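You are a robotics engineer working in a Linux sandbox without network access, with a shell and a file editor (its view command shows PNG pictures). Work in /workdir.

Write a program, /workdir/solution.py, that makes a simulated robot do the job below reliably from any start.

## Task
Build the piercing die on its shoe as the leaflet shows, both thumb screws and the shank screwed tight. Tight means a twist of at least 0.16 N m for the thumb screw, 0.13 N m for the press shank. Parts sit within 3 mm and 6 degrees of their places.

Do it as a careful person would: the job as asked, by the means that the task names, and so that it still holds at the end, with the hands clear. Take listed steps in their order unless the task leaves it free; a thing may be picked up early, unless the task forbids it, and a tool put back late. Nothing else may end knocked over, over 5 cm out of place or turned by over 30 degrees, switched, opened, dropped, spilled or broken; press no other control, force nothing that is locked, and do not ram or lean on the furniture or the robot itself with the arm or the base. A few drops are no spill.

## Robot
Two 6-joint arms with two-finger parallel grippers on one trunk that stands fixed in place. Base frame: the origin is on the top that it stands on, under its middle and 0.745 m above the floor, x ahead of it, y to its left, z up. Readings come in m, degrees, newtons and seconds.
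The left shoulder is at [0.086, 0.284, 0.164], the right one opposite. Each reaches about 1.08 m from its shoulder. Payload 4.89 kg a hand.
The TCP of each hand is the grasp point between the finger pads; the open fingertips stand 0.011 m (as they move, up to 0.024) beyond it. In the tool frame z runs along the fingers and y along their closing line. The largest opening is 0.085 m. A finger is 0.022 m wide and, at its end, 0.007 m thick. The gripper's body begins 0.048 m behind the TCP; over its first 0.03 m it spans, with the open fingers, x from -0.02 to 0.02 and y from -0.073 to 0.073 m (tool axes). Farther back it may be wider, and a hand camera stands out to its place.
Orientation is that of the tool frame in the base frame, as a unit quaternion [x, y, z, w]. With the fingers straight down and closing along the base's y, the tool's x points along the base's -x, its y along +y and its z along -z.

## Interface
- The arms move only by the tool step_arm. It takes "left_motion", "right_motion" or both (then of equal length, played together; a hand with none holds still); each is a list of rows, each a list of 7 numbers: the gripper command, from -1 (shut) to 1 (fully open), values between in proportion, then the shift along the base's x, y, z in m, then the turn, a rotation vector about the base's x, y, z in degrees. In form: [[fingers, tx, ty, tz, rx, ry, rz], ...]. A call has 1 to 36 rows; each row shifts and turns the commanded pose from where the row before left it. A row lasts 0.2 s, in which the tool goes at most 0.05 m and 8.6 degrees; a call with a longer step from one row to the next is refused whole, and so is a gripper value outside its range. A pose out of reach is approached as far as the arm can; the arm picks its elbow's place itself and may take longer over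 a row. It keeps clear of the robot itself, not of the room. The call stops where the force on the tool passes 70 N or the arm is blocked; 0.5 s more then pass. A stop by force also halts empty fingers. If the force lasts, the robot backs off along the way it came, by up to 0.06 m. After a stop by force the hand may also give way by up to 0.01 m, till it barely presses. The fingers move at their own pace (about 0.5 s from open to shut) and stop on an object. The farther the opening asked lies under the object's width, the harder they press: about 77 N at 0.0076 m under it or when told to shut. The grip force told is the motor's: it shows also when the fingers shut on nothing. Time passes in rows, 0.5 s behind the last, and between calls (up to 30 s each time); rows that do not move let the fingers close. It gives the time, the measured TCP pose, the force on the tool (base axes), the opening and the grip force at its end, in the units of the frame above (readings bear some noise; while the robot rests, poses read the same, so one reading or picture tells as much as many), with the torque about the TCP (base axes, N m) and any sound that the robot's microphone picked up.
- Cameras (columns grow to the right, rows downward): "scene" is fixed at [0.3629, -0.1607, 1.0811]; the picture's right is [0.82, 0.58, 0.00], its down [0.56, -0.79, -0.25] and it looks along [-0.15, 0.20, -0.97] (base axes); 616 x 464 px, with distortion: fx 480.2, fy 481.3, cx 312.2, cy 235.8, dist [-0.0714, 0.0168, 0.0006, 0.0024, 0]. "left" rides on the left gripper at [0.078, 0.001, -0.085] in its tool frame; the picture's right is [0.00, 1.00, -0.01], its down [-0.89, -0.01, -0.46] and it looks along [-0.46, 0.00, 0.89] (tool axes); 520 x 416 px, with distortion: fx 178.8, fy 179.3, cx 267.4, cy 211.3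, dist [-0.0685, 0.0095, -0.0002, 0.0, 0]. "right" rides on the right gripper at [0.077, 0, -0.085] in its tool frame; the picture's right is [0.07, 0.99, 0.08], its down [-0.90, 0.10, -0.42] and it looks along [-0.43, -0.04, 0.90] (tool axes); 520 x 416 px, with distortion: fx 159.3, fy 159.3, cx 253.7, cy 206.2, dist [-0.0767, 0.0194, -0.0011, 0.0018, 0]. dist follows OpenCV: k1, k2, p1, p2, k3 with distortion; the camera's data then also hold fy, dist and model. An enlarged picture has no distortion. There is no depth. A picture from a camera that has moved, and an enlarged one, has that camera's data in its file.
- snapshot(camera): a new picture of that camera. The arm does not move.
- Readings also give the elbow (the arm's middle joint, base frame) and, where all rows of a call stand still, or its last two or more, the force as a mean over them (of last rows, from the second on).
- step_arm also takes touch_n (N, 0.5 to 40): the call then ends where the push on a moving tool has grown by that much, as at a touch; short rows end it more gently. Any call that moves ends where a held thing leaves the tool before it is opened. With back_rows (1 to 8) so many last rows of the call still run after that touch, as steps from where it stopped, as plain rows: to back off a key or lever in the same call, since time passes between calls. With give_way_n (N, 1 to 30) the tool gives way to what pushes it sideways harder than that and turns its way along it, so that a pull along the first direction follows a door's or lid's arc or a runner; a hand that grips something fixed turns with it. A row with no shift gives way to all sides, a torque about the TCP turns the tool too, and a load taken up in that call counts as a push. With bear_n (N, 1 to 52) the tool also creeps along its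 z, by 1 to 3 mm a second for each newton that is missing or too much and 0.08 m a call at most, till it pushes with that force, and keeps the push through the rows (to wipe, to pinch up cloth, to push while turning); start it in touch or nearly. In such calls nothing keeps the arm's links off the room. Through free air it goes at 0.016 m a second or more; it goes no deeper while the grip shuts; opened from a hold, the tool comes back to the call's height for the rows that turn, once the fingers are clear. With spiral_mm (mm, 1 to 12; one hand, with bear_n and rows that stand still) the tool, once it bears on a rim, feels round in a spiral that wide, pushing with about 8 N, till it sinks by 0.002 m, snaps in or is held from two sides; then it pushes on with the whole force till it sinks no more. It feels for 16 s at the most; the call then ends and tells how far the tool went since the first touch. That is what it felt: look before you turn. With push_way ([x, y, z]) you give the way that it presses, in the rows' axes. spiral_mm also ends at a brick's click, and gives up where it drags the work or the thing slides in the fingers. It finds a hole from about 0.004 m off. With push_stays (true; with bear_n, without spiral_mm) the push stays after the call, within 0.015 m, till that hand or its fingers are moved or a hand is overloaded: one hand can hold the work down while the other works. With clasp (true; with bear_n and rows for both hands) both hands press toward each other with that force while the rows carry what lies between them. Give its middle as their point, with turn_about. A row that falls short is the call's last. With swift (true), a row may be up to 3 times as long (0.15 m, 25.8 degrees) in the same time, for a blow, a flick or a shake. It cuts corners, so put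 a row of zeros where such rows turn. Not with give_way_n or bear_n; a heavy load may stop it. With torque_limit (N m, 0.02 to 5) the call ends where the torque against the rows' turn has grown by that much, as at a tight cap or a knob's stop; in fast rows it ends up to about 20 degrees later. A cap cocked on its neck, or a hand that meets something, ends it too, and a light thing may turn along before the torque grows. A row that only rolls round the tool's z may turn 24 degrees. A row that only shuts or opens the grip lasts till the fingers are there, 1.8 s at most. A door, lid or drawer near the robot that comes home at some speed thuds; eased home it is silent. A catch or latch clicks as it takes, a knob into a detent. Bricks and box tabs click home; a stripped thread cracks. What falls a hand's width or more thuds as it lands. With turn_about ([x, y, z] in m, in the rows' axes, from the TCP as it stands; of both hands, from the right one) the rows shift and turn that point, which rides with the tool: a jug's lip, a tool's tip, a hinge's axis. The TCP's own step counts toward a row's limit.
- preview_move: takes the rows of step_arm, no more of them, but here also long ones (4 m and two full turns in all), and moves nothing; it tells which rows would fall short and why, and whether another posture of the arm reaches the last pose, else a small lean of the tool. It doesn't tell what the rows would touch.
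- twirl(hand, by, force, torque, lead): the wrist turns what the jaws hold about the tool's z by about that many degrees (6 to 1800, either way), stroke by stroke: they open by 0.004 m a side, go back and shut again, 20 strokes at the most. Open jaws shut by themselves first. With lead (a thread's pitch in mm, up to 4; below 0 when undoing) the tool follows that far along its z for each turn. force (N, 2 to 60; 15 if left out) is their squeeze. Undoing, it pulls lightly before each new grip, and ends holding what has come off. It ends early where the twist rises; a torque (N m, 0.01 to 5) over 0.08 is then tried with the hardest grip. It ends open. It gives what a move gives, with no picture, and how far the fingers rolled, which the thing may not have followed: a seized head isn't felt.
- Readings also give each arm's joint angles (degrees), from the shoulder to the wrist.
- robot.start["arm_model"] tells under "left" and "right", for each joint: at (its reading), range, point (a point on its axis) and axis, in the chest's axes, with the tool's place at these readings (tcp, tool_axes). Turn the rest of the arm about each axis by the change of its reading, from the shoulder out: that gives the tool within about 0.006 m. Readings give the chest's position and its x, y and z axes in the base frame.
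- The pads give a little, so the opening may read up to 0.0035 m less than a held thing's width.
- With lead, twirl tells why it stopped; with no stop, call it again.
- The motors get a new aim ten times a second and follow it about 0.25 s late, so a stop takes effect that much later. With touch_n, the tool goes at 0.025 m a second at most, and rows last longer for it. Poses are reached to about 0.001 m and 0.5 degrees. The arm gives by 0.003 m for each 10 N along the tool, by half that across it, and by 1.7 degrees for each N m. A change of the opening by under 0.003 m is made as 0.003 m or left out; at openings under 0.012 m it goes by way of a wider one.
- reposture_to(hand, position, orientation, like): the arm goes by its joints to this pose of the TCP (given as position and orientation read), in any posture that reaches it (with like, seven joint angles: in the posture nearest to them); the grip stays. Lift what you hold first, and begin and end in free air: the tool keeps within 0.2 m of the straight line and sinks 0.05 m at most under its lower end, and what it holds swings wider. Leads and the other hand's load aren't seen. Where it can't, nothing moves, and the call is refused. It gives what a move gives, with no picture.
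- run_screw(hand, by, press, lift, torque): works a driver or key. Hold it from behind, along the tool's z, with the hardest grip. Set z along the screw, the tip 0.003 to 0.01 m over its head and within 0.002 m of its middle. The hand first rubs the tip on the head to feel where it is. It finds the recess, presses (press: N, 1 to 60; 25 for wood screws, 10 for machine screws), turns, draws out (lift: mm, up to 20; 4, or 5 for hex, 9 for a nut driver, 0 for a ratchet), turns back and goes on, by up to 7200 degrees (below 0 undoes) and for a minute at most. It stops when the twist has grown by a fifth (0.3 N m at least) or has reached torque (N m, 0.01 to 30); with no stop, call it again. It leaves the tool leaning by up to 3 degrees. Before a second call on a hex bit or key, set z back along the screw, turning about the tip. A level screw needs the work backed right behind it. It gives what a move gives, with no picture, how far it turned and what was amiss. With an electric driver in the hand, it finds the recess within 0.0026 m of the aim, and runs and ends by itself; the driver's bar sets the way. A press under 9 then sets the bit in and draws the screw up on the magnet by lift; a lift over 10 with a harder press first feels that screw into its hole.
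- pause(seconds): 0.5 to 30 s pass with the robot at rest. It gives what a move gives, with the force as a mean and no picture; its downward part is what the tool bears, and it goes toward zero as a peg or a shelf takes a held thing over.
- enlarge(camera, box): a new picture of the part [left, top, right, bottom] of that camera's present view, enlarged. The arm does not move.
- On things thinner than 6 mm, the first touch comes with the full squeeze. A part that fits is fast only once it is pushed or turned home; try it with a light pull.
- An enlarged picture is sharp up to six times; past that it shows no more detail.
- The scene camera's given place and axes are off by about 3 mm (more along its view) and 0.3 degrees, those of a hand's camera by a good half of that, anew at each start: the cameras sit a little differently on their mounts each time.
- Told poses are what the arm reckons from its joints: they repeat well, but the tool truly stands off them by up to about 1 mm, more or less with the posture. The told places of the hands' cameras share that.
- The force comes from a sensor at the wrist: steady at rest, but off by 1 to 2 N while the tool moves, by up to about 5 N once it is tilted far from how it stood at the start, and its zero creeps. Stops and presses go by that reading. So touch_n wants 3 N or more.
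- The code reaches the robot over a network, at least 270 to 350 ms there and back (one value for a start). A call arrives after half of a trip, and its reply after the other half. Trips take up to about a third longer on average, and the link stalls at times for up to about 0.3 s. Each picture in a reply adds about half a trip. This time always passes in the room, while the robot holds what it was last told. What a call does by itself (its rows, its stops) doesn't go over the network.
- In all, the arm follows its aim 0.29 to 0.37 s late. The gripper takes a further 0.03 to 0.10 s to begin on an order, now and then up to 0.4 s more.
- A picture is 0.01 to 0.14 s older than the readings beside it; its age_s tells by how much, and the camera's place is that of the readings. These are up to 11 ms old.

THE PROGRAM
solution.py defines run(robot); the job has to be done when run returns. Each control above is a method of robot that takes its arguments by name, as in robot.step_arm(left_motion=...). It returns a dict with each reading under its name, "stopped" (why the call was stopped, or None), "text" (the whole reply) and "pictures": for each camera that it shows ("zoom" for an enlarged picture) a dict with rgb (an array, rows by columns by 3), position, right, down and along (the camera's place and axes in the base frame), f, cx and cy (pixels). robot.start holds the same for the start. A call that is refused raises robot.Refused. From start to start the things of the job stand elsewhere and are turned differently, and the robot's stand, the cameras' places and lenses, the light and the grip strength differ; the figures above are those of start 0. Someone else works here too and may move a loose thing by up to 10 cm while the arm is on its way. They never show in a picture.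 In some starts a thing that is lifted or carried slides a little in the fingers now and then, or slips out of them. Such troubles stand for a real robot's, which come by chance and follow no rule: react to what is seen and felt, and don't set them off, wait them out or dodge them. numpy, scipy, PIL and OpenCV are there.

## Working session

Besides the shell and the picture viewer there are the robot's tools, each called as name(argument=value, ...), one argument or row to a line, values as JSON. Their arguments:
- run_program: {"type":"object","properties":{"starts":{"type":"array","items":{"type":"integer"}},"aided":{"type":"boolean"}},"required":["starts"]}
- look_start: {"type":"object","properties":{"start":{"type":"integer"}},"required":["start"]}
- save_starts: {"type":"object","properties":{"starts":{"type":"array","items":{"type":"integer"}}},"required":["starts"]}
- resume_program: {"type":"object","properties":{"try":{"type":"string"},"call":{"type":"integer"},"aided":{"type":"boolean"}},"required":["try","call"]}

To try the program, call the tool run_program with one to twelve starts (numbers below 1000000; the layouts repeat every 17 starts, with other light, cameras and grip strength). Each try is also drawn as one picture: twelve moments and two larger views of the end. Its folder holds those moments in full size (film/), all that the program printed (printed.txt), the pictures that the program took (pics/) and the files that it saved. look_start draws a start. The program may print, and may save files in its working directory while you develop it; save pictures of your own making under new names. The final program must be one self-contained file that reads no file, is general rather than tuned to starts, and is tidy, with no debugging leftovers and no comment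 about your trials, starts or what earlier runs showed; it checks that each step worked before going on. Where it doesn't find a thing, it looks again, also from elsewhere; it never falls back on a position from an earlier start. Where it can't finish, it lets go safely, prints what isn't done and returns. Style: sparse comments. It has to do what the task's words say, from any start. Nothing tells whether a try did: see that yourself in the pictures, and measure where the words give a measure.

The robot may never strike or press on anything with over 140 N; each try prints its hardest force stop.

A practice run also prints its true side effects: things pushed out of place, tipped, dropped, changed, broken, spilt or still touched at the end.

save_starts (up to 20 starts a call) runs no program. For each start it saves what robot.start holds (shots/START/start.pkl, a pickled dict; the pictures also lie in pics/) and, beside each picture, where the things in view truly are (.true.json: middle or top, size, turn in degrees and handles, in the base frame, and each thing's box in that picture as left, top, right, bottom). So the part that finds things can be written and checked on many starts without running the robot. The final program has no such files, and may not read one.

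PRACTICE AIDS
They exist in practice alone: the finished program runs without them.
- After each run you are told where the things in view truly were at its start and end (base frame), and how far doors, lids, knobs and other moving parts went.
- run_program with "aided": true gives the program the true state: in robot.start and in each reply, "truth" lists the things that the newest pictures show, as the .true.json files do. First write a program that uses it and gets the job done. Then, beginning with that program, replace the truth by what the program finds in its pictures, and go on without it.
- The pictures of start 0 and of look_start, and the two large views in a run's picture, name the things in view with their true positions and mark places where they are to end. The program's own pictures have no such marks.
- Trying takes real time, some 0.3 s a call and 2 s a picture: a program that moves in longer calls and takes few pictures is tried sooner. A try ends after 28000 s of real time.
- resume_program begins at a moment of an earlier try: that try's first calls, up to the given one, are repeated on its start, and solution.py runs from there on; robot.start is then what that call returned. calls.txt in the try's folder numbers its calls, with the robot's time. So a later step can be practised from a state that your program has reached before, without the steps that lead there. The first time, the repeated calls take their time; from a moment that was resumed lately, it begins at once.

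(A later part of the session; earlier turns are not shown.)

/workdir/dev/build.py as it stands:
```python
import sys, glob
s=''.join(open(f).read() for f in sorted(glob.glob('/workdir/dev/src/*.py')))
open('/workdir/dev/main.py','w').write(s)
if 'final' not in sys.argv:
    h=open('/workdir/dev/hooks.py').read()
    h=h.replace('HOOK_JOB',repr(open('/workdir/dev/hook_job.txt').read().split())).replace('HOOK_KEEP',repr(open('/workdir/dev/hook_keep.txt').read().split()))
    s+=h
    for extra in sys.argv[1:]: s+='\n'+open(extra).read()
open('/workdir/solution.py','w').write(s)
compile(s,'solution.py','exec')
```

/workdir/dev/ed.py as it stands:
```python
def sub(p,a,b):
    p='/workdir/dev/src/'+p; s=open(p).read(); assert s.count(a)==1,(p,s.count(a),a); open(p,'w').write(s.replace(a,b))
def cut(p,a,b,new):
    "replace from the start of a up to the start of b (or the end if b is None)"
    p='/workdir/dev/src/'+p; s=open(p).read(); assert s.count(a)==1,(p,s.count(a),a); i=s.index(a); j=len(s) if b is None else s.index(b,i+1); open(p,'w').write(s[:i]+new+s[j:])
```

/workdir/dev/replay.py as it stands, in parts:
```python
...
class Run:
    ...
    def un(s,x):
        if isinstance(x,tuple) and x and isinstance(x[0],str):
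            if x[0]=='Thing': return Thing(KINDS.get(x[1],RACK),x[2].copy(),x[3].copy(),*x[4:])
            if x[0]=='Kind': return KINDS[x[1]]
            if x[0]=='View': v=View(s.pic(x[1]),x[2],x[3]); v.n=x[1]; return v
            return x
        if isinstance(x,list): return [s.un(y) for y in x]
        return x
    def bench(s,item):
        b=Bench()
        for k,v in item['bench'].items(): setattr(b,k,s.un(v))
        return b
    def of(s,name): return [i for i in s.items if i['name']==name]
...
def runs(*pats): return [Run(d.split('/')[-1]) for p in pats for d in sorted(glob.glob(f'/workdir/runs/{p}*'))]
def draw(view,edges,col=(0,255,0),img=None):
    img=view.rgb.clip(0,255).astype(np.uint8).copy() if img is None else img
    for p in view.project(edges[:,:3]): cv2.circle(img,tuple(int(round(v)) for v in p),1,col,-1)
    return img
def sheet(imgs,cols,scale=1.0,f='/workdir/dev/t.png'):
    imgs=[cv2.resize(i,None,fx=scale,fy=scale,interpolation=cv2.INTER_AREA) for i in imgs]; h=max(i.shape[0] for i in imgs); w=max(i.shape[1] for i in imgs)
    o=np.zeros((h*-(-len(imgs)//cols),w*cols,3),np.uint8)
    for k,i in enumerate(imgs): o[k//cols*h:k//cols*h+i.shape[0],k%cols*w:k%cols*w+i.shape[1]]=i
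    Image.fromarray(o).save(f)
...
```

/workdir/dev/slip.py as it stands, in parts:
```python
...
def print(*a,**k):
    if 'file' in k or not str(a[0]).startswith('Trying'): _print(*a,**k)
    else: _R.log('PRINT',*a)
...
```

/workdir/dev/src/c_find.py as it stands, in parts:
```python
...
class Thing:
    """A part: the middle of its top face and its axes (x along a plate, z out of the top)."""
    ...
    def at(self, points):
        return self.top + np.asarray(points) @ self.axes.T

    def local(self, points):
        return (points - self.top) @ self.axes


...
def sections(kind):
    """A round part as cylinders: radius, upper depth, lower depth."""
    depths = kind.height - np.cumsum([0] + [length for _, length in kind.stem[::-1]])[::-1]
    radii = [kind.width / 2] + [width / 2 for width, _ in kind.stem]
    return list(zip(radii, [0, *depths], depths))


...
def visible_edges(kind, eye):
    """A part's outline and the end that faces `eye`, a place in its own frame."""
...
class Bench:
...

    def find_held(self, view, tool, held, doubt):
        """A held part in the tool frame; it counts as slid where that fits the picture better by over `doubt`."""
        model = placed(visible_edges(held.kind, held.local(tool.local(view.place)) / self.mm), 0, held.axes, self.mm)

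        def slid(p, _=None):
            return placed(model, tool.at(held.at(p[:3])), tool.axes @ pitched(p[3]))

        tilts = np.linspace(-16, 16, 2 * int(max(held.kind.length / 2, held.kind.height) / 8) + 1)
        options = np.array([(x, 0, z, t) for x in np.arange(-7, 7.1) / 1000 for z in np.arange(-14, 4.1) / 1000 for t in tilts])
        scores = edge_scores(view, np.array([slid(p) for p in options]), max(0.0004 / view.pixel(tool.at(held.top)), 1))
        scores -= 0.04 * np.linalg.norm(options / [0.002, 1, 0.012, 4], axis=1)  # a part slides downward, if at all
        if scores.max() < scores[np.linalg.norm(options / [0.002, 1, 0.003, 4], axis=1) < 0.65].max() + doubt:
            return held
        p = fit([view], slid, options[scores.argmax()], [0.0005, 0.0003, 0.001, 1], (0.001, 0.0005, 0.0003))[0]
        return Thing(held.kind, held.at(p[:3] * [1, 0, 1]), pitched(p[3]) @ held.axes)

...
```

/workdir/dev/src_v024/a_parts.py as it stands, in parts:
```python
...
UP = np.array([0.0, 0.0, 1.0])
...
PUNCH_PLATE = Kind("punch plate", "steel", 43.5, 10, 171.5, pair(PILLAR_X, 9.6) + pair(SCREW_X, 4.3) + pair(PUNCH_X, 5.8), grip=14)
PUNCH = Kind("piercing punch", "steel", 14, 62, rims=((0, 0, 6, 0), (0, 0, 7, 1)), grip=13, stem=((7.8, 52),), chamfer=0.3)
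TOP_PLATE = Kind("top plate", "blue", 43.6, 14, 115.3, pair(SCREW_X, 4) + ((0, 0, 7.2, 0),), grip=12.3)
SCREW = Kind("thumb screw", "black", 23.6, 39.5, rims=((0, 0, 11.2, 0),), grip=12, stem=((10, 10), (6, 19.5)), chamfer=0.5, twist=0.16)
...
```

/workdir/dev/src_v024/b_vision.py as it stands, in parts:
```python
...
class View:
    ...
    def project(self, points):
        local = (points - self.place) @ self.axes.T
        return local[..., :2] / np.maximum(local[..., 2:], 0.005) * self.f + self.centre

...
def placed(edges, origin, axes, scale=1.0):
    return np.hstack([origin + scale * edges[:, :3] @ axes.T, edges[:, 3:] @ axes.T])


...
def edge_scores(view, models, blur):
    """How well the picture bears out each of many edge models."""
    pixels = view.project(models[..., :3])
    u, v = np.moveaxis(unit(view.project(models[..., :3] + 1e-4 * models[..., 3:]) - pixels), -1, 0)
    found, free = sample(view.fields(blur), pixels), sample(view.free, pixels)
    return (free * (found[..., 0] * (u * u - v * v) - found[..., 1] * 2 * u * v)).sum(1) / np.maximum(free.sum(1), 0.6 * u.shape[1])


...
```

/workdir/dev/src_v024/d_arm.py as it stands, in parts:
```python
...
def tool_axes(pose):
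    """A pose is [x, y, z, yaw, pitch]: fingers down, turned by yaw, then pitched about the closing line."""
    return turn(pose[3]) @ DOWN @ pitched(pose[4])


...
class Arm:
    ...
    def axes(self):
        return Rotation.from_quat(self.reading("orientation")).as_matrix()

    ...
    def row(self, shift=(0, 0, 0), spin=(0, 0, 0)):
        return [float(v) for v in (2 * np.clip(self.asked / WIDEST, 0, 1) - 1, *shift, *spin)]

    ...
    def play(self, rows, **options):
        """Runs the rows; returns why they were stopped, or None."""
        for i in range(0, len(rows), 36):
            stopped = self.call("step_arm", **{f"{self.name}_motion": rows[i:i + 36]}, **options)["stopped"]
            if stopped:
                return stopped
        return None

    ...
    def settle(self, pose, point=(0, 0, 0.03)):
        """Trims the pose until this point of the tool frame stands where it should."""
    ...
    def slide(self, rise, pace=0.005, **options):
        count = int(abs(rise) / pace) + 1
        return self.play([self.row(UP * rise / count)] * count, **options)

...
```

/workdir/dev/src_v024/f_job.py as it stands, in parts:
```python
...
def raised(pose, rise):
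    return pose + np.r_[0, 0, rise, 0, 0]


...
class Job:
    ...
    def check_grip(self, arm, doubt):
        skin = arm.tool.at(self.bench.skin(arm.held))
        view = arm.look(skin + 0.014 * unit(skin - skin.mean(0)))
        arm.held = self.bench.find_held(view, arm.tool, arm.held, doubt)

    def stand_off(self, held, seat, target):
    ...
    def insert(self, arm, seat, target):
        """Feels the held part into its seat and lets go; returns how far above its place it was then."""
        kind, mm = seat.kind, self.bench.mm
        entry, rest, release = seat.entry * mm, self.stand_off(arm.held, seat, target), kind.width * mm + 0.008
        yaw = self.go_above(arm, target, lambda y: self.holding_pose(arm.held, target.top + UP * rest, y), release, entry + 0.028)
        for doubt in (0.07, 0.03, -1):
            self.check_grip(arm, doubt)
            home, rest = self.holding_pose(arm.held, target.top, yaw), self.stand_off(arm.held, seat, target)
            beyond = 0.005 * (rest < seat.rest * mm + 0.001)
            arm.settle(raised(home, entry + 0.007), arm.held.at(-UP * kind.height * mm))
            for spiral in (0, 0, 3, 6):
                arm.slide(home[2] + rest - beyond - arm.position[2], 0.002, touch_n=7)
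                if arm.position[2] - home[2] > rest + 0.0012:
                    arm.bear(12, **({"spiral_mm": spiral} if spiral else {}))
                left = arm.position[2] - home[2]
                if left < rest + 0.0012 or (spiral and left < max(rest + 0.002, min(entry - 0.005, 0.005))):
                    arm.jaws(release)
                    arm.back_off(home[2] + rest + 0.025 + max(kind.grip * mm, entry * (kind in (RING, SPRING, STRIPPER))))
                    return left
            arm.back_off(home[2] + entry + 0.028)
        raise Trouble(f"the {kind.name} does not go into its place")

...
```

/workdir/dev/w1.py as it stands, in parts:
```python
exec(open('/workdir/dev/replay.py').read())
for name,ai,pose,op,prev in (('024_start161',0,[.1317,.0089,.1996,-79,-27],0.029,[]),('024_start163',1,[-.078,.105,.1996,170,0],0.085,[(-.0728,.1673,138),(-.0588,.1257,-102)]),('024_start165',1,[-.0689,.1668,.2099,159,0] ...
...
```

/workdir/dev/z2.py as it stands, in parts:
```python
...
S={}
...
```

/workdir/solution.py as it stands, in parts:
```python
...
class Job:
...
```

View /workdir/dev/t.png

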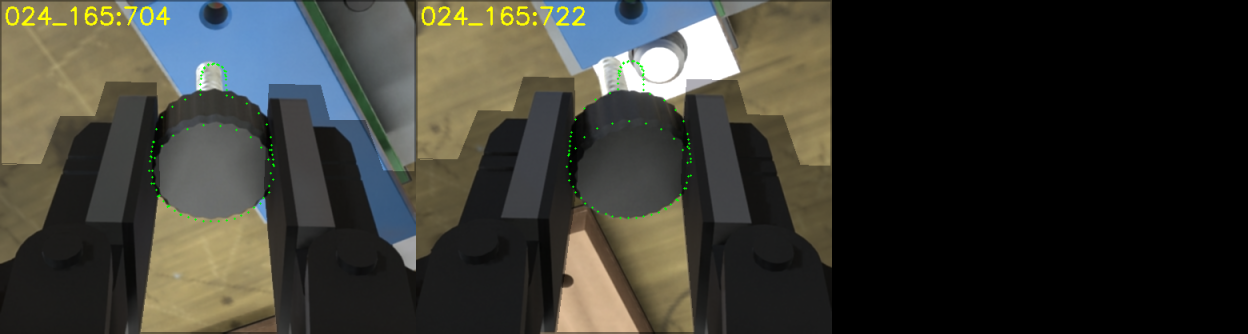

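```bash
cd /workdir
cat > dev/w3.py <<'E'
exec(open('/workdir/dev/replay.py').read())
imgs=[]
for R in runs(*sys.argv[2:]):
  for it in R.of('find_held'):
    a=it['args']
    if not any(isinstance(x,tuple) and x[0]=='Thing' and x[1]==sys.argv[1] for x in a): continue
    b=R.bench(it); a=R.un(a)
    if not isinstance(a[1],Thing): a=[a[0],Thing(None,a[1],a[2])]+a[3:]
    v,tool,t=a[:3]; im=(v.rgb*1.0).clip(0,255).astype(np.uint8)
    draw(v,placed(visible_edges(t.kind,t.local(tool.local(v.place))/b.mm),tool.at(t.top),tool.axes@t.axes,b.mm)[::3],(0,255,0),img=im)
    c=v.project(tool.at(t.at(-UP*t.kind.height*b.mm))[None])[0].astype(int); im=np.pad(im,((100,100),(100,100),(0,0)))[c[1]+100-45:c[1]+100+95,c[0]+100-65:c[0]+100+65].copy()
    cv2.putText(im,R.name[1:3]+'_'+R.name[9:]+':%d'%it['call'],(2,135),0,0.45,(255,255,0),1); imgs.append(im)
sheet(imgs,9,1.0); print(len(imgs))
E
python3 dev/w3.py "thumb screw" 015 020 022 023 024
```

```text
44
```

View /workdir/dev/t.png

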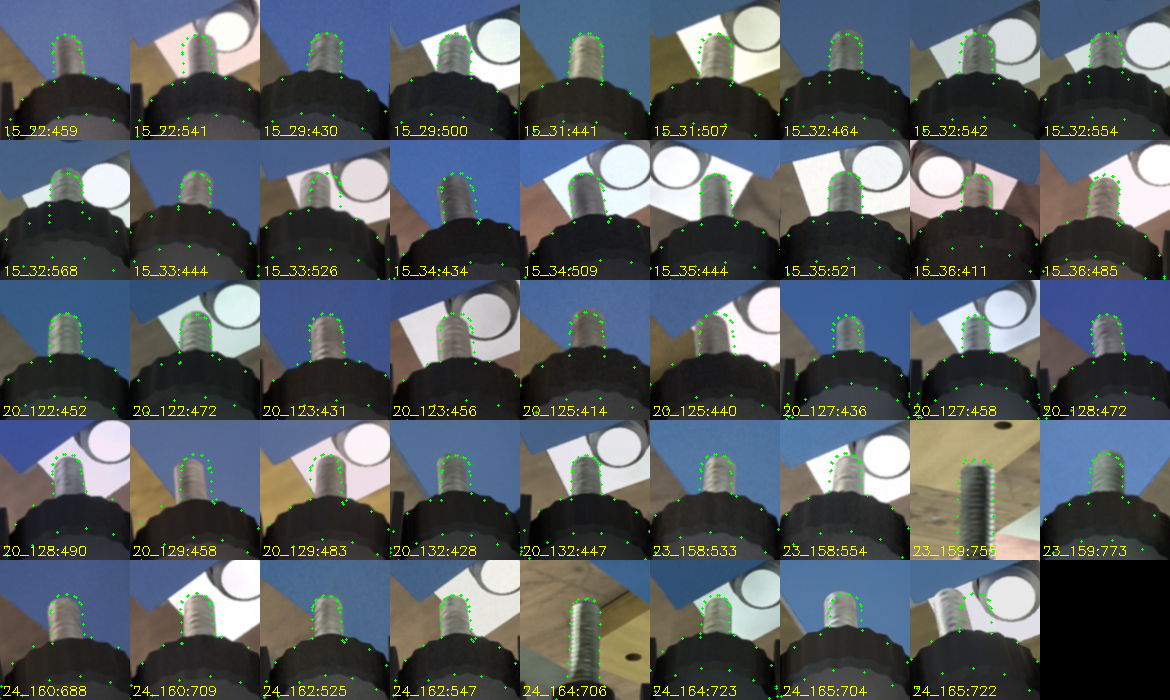

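```bash
cd /workdir && cat > /tmp/e.py <<'E'
exec(open('/workdir/dev/ed.py').read())
f='c_find.py'
sub(f,'''    def find_held(self, view, tool, held, doubt):''','''    def find_askew(self, view, tool, held):
        """A held screw as its stem shows it, since its short head may sit askew between the pads."""
        edges, head = visible_edges(held.kind, held.local(tool.local(view.place)) / self.mm), sections(held.kind)[0][2]
        rolls, pivot = np.arange(-10, 10.1, 0.5), -UP * head / 2 * self.mm
        spins = Rotation.from_rotvec(np.outer(rolls, (1, 0, 0)), degrees=True).as_matrix()
        options = [Thing(held.kind, held.at(pivot - spin @ pivot), held.axes @ spin) for spin in spins]
        stems = np.array([placed(edges[edges[:, 2] < -head - 1], tool.at(t.top), tool.axes @ t.axes, self.mm) for t in options])
        return options[(edge_scores(view, stems, 1) - 0.012 * np.abs(rolls)).argmax()]

    def find_held(self, view, tool, held, doubt):''')
E
python3 /tmp/e.py; grep -n "def edge_scores" -A14 dev/src/b_vision.py
cat > dev/w3.py <<'E'
exec(open('/workdir/dev/replay.py').read())
imgs=[];o=''
for R in runs(*sys.argv[2:]):
  for it in R.of('find_held'):
    a=it['args']
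    if not any(isinstance(x,tuple) and x[0]=='Thing' and x[1]==sys.argv[1] for x in a): continue
    b=R.bench(it); a=R.un(a)
    if not isinstance(a[1],Thing): a=[a[0],Thing(None,a[1],a[2])]+a[3:]
    v,tool,t=a[:3]; im=(v.rgb*1.0).clip(0,255).astype(np.uint8); t=b.find_askew(v,tool,t); o+=' %.1f'%np.degrees(t.axes[1,2])
    draw(v,placed(visible_edges(t.kind,t.local(tool.local(v.place))/b.mm),tool.at(t.top),tool.axes@t.axes,b.mm)[::2],(0,255,0),img=im)
    c=v.project(tool.at(t.at(-UP*t.kind.height*b.mm))[None])[0].astype(int); im=np.pad(im,((100,100),(100,100),(0,0)))[c[1]+100-45:c[1]+100+95,c[0]+100-65:c[0]+100+65].copy()
    cv2.putText(im,R.name[1:3]+'_'+R.name[9:]+':%d'%it['call'],(2,135),0,0.45,(255,255,0),1); imgs.append(im)
sheet(imgs,9,1.0); print(len(imgs),o)
E
python3 dev/w3.py "piercing punch" 015 020 024; python3 dev/w3.py "thumb screw" 015 020 022 023 024
```

```text
92:def edge_scores(view, models, blur):
93-    """How well the picture bears out each of many edge models."""
94-    pixels = view.project(models[..., :3])
95-    u, v = np.moveaxis(unit(view.project(models[..., :3] + 1e-4 * models[..., 3:]) - pixels), -1, 0)
96-    found, free = sample(view.fields(blur), pixels), sample(view.free, pixels)
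97-    return (free * (found[..., 0] * (u * u - v * v) - found[..., 1] * 2 * u * v)).sum(1) / np.maximum(free.sum(1), 0.6 * u.shape[1])
98-
99-
100-class Plane:
101-    """The pictures laid onto a level plane: mean colour and mean edge direction per cell."""
102-
103-    def __init__(self, views, z, low, high, step):
104-        self.low, self.step, self.z = np.array(low, float), step, z
105-        x, y = (np.arange(low[i], high[i], step) for i in (0, 1))
106-        self.xy = np.stack(np.meshgrid(x, y, indexing="ij"), -1)
43  -1.0 1.0 0.0 0.0 1.0 0.5 0.5 -0.5 -0.5 0.0 -0.5 0.0 0.5 1.0 0.0 0.0 0.5 -0.5 1.0 -0.5 0.0 0.0 1.5 -0.5 0.0 -0.5 0.5 0.5 0.0 0.0 0.5 0.0 0.0 0.5 0.0 0.0 -2.5 -0.5 -0.5 0.0 -0.5 -2.0 1.0
44  -0.5 -2.0 0.0 0.5 -0.5 -1.0 -0.5 -1.0 0.0 0.0 0.0 4.0 1.0 1.0 0.0 0.5 -1.0 0.0 0.5 0.0 -0.5 1.0 -0.5 1.5 -1.5 0.0 -0.5 -0.5 2.5 -2.0 2.0 0.5 -1.5 -1.0 -0.5 -1.0 1.0 -1.0 -1.0 0.5 0.0 -1.0 2.0 8.0
```

View /workdir/dev/t.png

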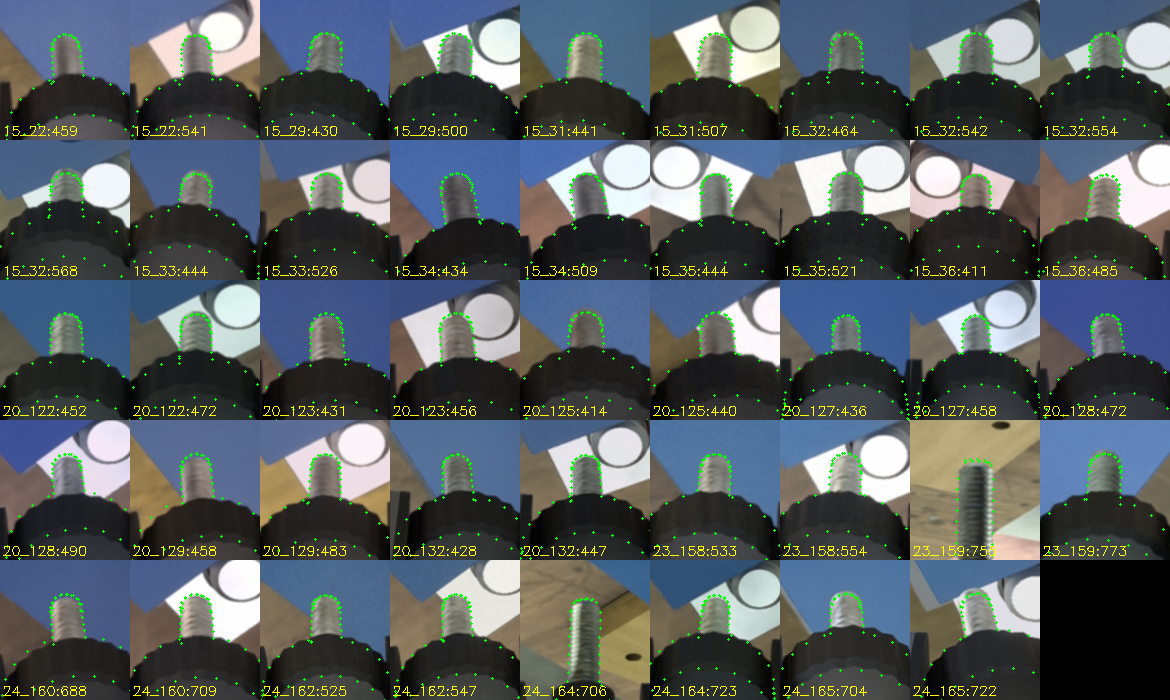

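```bash
cd /workdir && python3 dev/w3.py "piercing punch" 015 020 024 >/dev/null
```

```text
(no output)
```

View /workdir/dev/t.png

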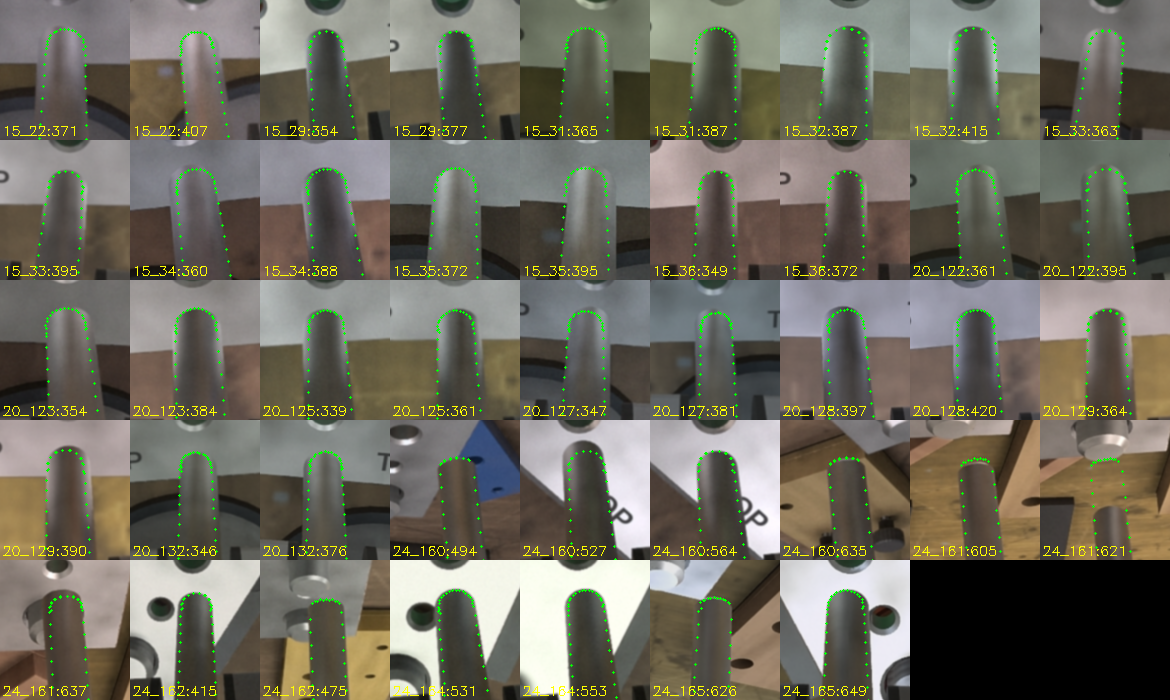

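```bash
cd /workdir && cat > dev/w4.py <<'E'
exec(open('/workdir/dev/replay.py').read())
W=np.arange(7,10.6,0.25); S=[]
for R in runs('015','020','024'):
  for it in R.of('find_held'):
    a=it['args']
    if not any(isinstance(x,tuple) and x[0]=='Thing' and x[1]=='piercing punch' for x in a): continue
    b=R.bench(it); a=R.un(a)
    if not isinstance(a[1],Thing): a=[a[0],Thing(None,a[1],a[2])]+a[3:]
    v,tool,t=a[:3]; row=[]
    for w in W:
        k=replace(PUNCH,stem=((w,52),)); e=visible_edges(k,t.local(tool.local(v.place))/b.mm); e=e[(e[:,2]<-30)&(e[:,2]>-60)]
        row.append(edge_scores(v,np.array([placed(e,tool.at(t.top+(0,y,0)),tool.axes@t.axes,b.mm) for y in np.arange(-.0015,.0016,.0001)]),1).max())
    S.append(row)
print(dict(zip(W.tolist(),np.mean(S,0).round(2).tolist())))
E
python3 dev/w4.py
```

```text
{7.0: 0.48, 7.25: 0.49, 7.5: 0.5, 7.75: 0.51, 8.0: 0.53, 8.25: 0.55, 8.5: 0.6, 8.75: 0.65, 9.0: 0.66, 9.25: 0.63, 9.5: 0.55, 9.75: 0.43, 10.0: 0.34, 10.25: 0.32, 10.5: 0.32}
```

```bash
cd /workdir && cat > /tmp/e.py <<'E'
exec(open('/workdir/dev/ed.py').read())
sub('a_parts.py',"stem=((7.8, 52),)","stem=((9, 52),)")
sub('c_find.py','"""A held screw as its stem shows it, since its short head may sit askew between the pads."""','"""A held part as its stem shows it, since a short head may sit askew between the pads."""')
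f='f_job.py'
sub(f,'''        arm.held = self.bench.find_held(view, arm.tool, arm.held, doubt)
''','''        if arm.held.kind in (PUNCH, SCREW):
            arm.held = self.bench.find_askew(view, arm.tool, arm.held)
        arm.held = self.bench.find_held(view, arm.tool, arm.held, doubt)
''')
sub(f,'''            arm.settle(raised(home, entry + 0.007), arm.held.at(-UP * kind.height * mm))
''','''            askew = tool_axes(home) @ arm.held.axes[:, 2] * [1, 1, 0] * kind.height * mm
            arm.settle(raised(home, entry + 0.007) + np.r_[askew, 0, 0], arm.held.at(-UP * kind.height * mm))
            if np.linalg.norm(askew) > 0.0007 and not arm.slide(-0.012, 0.002, touch_n=7):  # the tip is in; the head follows
                arm.play([arm.row(-askew / 3)] * 3)
''')
E
python3 /tmp/e.py; python3 dev/w3.py "piercing punch" 015 020 024; python3 dev/w3.py "press shank" 015 020 024 023
```

```text
43  0.0 0.0 0.5 0.5 0.0 0.0 -0.5 0.0 0.5 -0.5 0.5 0.5 0.0 -0.5 -0.5 -0.5 -0.5 0.0 0.0 -1.0 0.5 -0.5 0.5 0.0 1.0 0.0 0.0 -0.5 -1.0 1.0 0.5 0.5 -0.5 0.5 0.0 0.0 -2.0 0.0 -0.5 0.0 -0.5 -1.5 0.5Traceback (most recent call last):
  File "/workdir/dev/w3.py", line 9, in <module>
    v,tool,t=a[:3]; im=(v.rgb*1.0).clip(0,255).astype(np.uint8); t=b.find_askew(v,tool,t); o+=' %.1f'%np.degrees(t.axes[1,2])
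                                                                   ~~~~~~~~~~~~^^^^^^^^^^
  File "<string>", line 566, in find_askew
  File "<string>", line 172, in edge_scores
  File "<string>", line 140, in sample
cv2.error: OpenCV(4.12.0) /io/opencv/modules/imgproc/src/imgwarp.cpp:1703: error: (-215:Assertion failed) !_map1.empty() in function 'remap'
```

```bash
cd /workdir && cat > /tmp/e.py <<'E'
exec(open('/workdir/dev/ed.py').read())
f='c_find.py'
sub(f,"        rolls, pivot = np.arange(-10, 10.1, 0.5), -UP * head / 2 * self.mm\n","""        stem, rolls, pivot = edges[edges[:, 2] < -head - 1], np.arange(-10, 10.1, 0.5), -UP * head / 2 * self.mm
        if len(stem) < 12:
            return held
""")
sub(f,"placed(edges[edges[:, 2] < -head - 1], tool.at(t.top)","placed(stem, tool.at(t.top)")
E
python3 /tmp/e.py; python3 dev/w3.py "thumb screw" 024
sed -i 's/find_held/find_askew find_held/' dev/hook_keep.txt; cat dev/hooks.py | head -90; python3 dev/build.py
```

```text
8  1.0 -1.0 -1.0 0.5 0.0 -1.0 2.0 8.0


# ======================= DEV HOOKS =======================
import time as _time, pickle as _pickle, traceback as _tb, functools as _ft
np.set_printoptions(precision=4, suppress=True, linewidth=250)
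class _Rec:
    def __init__(s, robot):
        s.r=robot; s.start=robot.start; s.Refused=robot.Refused; s.n=0; s.f=open('log.txt','w'); s.truth={}; s.t0=_time.time(); s.npic=0; s.items=[]; s.sim=0
        s.see(robot.start)
    def log(s,*a): print(*a,file=s.f); s.f.flush()
    def see(s,r):
        for t in r.get('truth') or []:
            k=(t['name'],*t['centre'],t['tilt'])
            if k not in s.truth:
                s.truth[k]=1; s.log('      TRUTH',t['name'],t['centre'],'yaw',t['yaw'],'tilt',t['tilt'],t['foot_top_z'])
    def __getattr__(s,name):
        def f(**k):
            s.n+=1
            try: r=getattr(s.r,name)(**k)
            except s.Refused as e:
                s.log('  #%d'%s.n,name,'REFUSED',e); raise
            h=k.get('hand') or ('left' if 'left_motion' in k else 'right' if 'right_motion' in k else s.__dict__.get('h','right')); s.h=h
            a={q:v for q,v in k.items() if not q.endswith('_motion')}; m=''
            if h+'_motion' in k:
                M=np.array(k[h+'_motion']); m='%s n%d g%.1f d%s w%s'%(h[0],len(M),(M[-1,0]+1)*42.5,np.round(M[:,1:4].sum(0)*1e3,1).tolist(),np.round(M[:,4:].sum(0),1).tolist())
            o=''
            if h+'_position' in r:
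                s.sim=r['time_s']; R=Rotation.from_quat(r[h+'_orientation']).as_matrix()
                o='t%.0f p%s y%.0f lean%s F%s T%s o%.1f/%.0f'%(r['time_s'],np.round(np.array(r[h+'_position'])*1e3,1).tolist(),np.degrees(np.arctan2(-R[0,1],R[1,1])),np.round(np.degrees(R[:2,2]),1).tolist(),r[h+'_force'],r[h+'_ft_torque'],r[h+'_opening']*1e3,r[h+'_finger_force'])
            extra=[l for l in r['text'].split('\n') if not l.startswith(('time_s','left_','right_','chest','left joints','right joints')) and 'times; it has' not in l]
            if 'zoom' in (r.get('pictures') or {}): s.npic+=1; o+=' PIC%d'%s.npic
            s.log('  #%d'%s.n,name,m,a or '','->',o,' | '.join(extra)); s.see(r); s.last=r
            return r
        return f
def _fmt(x):
    if isinstance(x,Thing) and x.kind is None: return 'tool'
    if isinstance(x,Thing): return '<%s %s yaw%.1f up%s%s>'%(x.kind.name,np.round(x.top*1e3,1).tolist(),x.yaw,np.round(x.axes[:,2],2).tolist(),' F%.2f'%x.trust*x.fallen)
    if isinstance(x,Kind): return x.name
    if isinstance(x,Arm): return x.name
    if isinstance(x,View): return 'PIC%d'%x.n
    if isinstance(x,Seat): return 'seat(%s %g %g)'%(x.kind.name,x.x,x.y)
    if isinstance(x,(list,tuple)): return '['+', '.join(_fmt(y) for y in x[:4])+']'
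    if isinstance(x,np.ndarray): return str(x) if x.size<8 else 'array'
    if isinstance(x,float): return '%.4g'%x
    return str(x)
def _plain(x):
    if isinstance(x,Thing): return ('Thing',x.kind and x.kind.name,x.top.copy(),x.axes.copy(),x.trust,x.fallen)
    if isinstance(x,Kind): return ('Kind',x.name)
    if isinstance(x,View): return ('View',x.n,x.fix0,x.hulls0)
    if isinstance(x,Arm): return ('Arm',x.name,x.position,x.axes,x.opening)
    if isinstance(x,(list,tuple)): return [_plain(y) for y in x]
    if isinstance(x,dict): return {k:_plain(v) for k,v in x.items() if isinstance(k,str)}
    if isinstance(x,Seat): return _fmt(x)
    return None if callable(x) else x
def _wrap(cls,name,keep=False):
    if not hasattr(cls,name): return
    g=getattr(cls,name)
    def f(self,*a,**k):
        _R.log('>',name,*[_fmt(x) for x in a],'[real %.0f]'%(_time.time()-_R.t0))
        if keep: item=dict(name=name,call=_R.n,args=_plain(a),kw=_plain(k),bench=_plain(vars(_J.bench)),truth=_R.last.get('truth')); _R.items.append(item)
        try: r=g(self,*a,**k)
        except Trouble as e:
            _R.log('!',name,'TROUBLE',e); raise
        if keep: item['result']=_plain(r)
        if r is not None or keep: _R.log('<',name,_fmt(r))
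        if name=='calibrate': _R.log('< shoe',_fmt(self.bench.shoe),'mm',self.bench.mm,'fix',a[0].fix)
        if name=='update': _R.log('< loose',len(self.racks),len(self.loose),' '.join('%s(%d,%d:%d)'%(t.kind.name.split()[-1],*(t.top[:2]*1e3),t.trust*100) for t in self.loose))
        if name=='view_deck': _R.log('< deck',_fmt(self.deck))
        if name=='find_held' and r is not a[2]: _R.log('SLID',_fmt(a[2]),'->',_fmt(r))
        return r
    setattr(cls,name,f)
_vi=View.__init__
def _vinit(self,picture,fix,hulls=()):
    _vi(self,picture,fix,hulls); self.n=_R.npic; self.fix0=np.array(fix); self.hulls0=np.array(hulls)
View.__init__=_vinit
_ji=Job.__init__
def _jinit(self,robot):
    global _J
    _J=self; _ji(self,robot)
Job.__init__=_jinit
for _n in HOOK_JOB: _wrap(Job,_n)
for _n in HOOK_KEEP: _wrap(Job,_n,True); _wrap(Bench,_n,True)
_run=run
def run(robot):
    global _R
    _R=_Rec(robot)
    try: _run(_R)
    except Exception: _R.log(_tb.format_exc()); print(_tb.format_exc().strip().split('\n')[-1][-150:])
    finally:
        _pickle.dump(_R.items,open('items.pkl','wb')); _R.log('END real %.0f sim %.0f'%(_time.time()-_R.t0,_R.sim))
```

```bash
cd /workdir && python3 dev/build.py && grep -c "_ins=Job.insert" solution.py; grep -c find_askew solution.py
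```

```text
0
3
```

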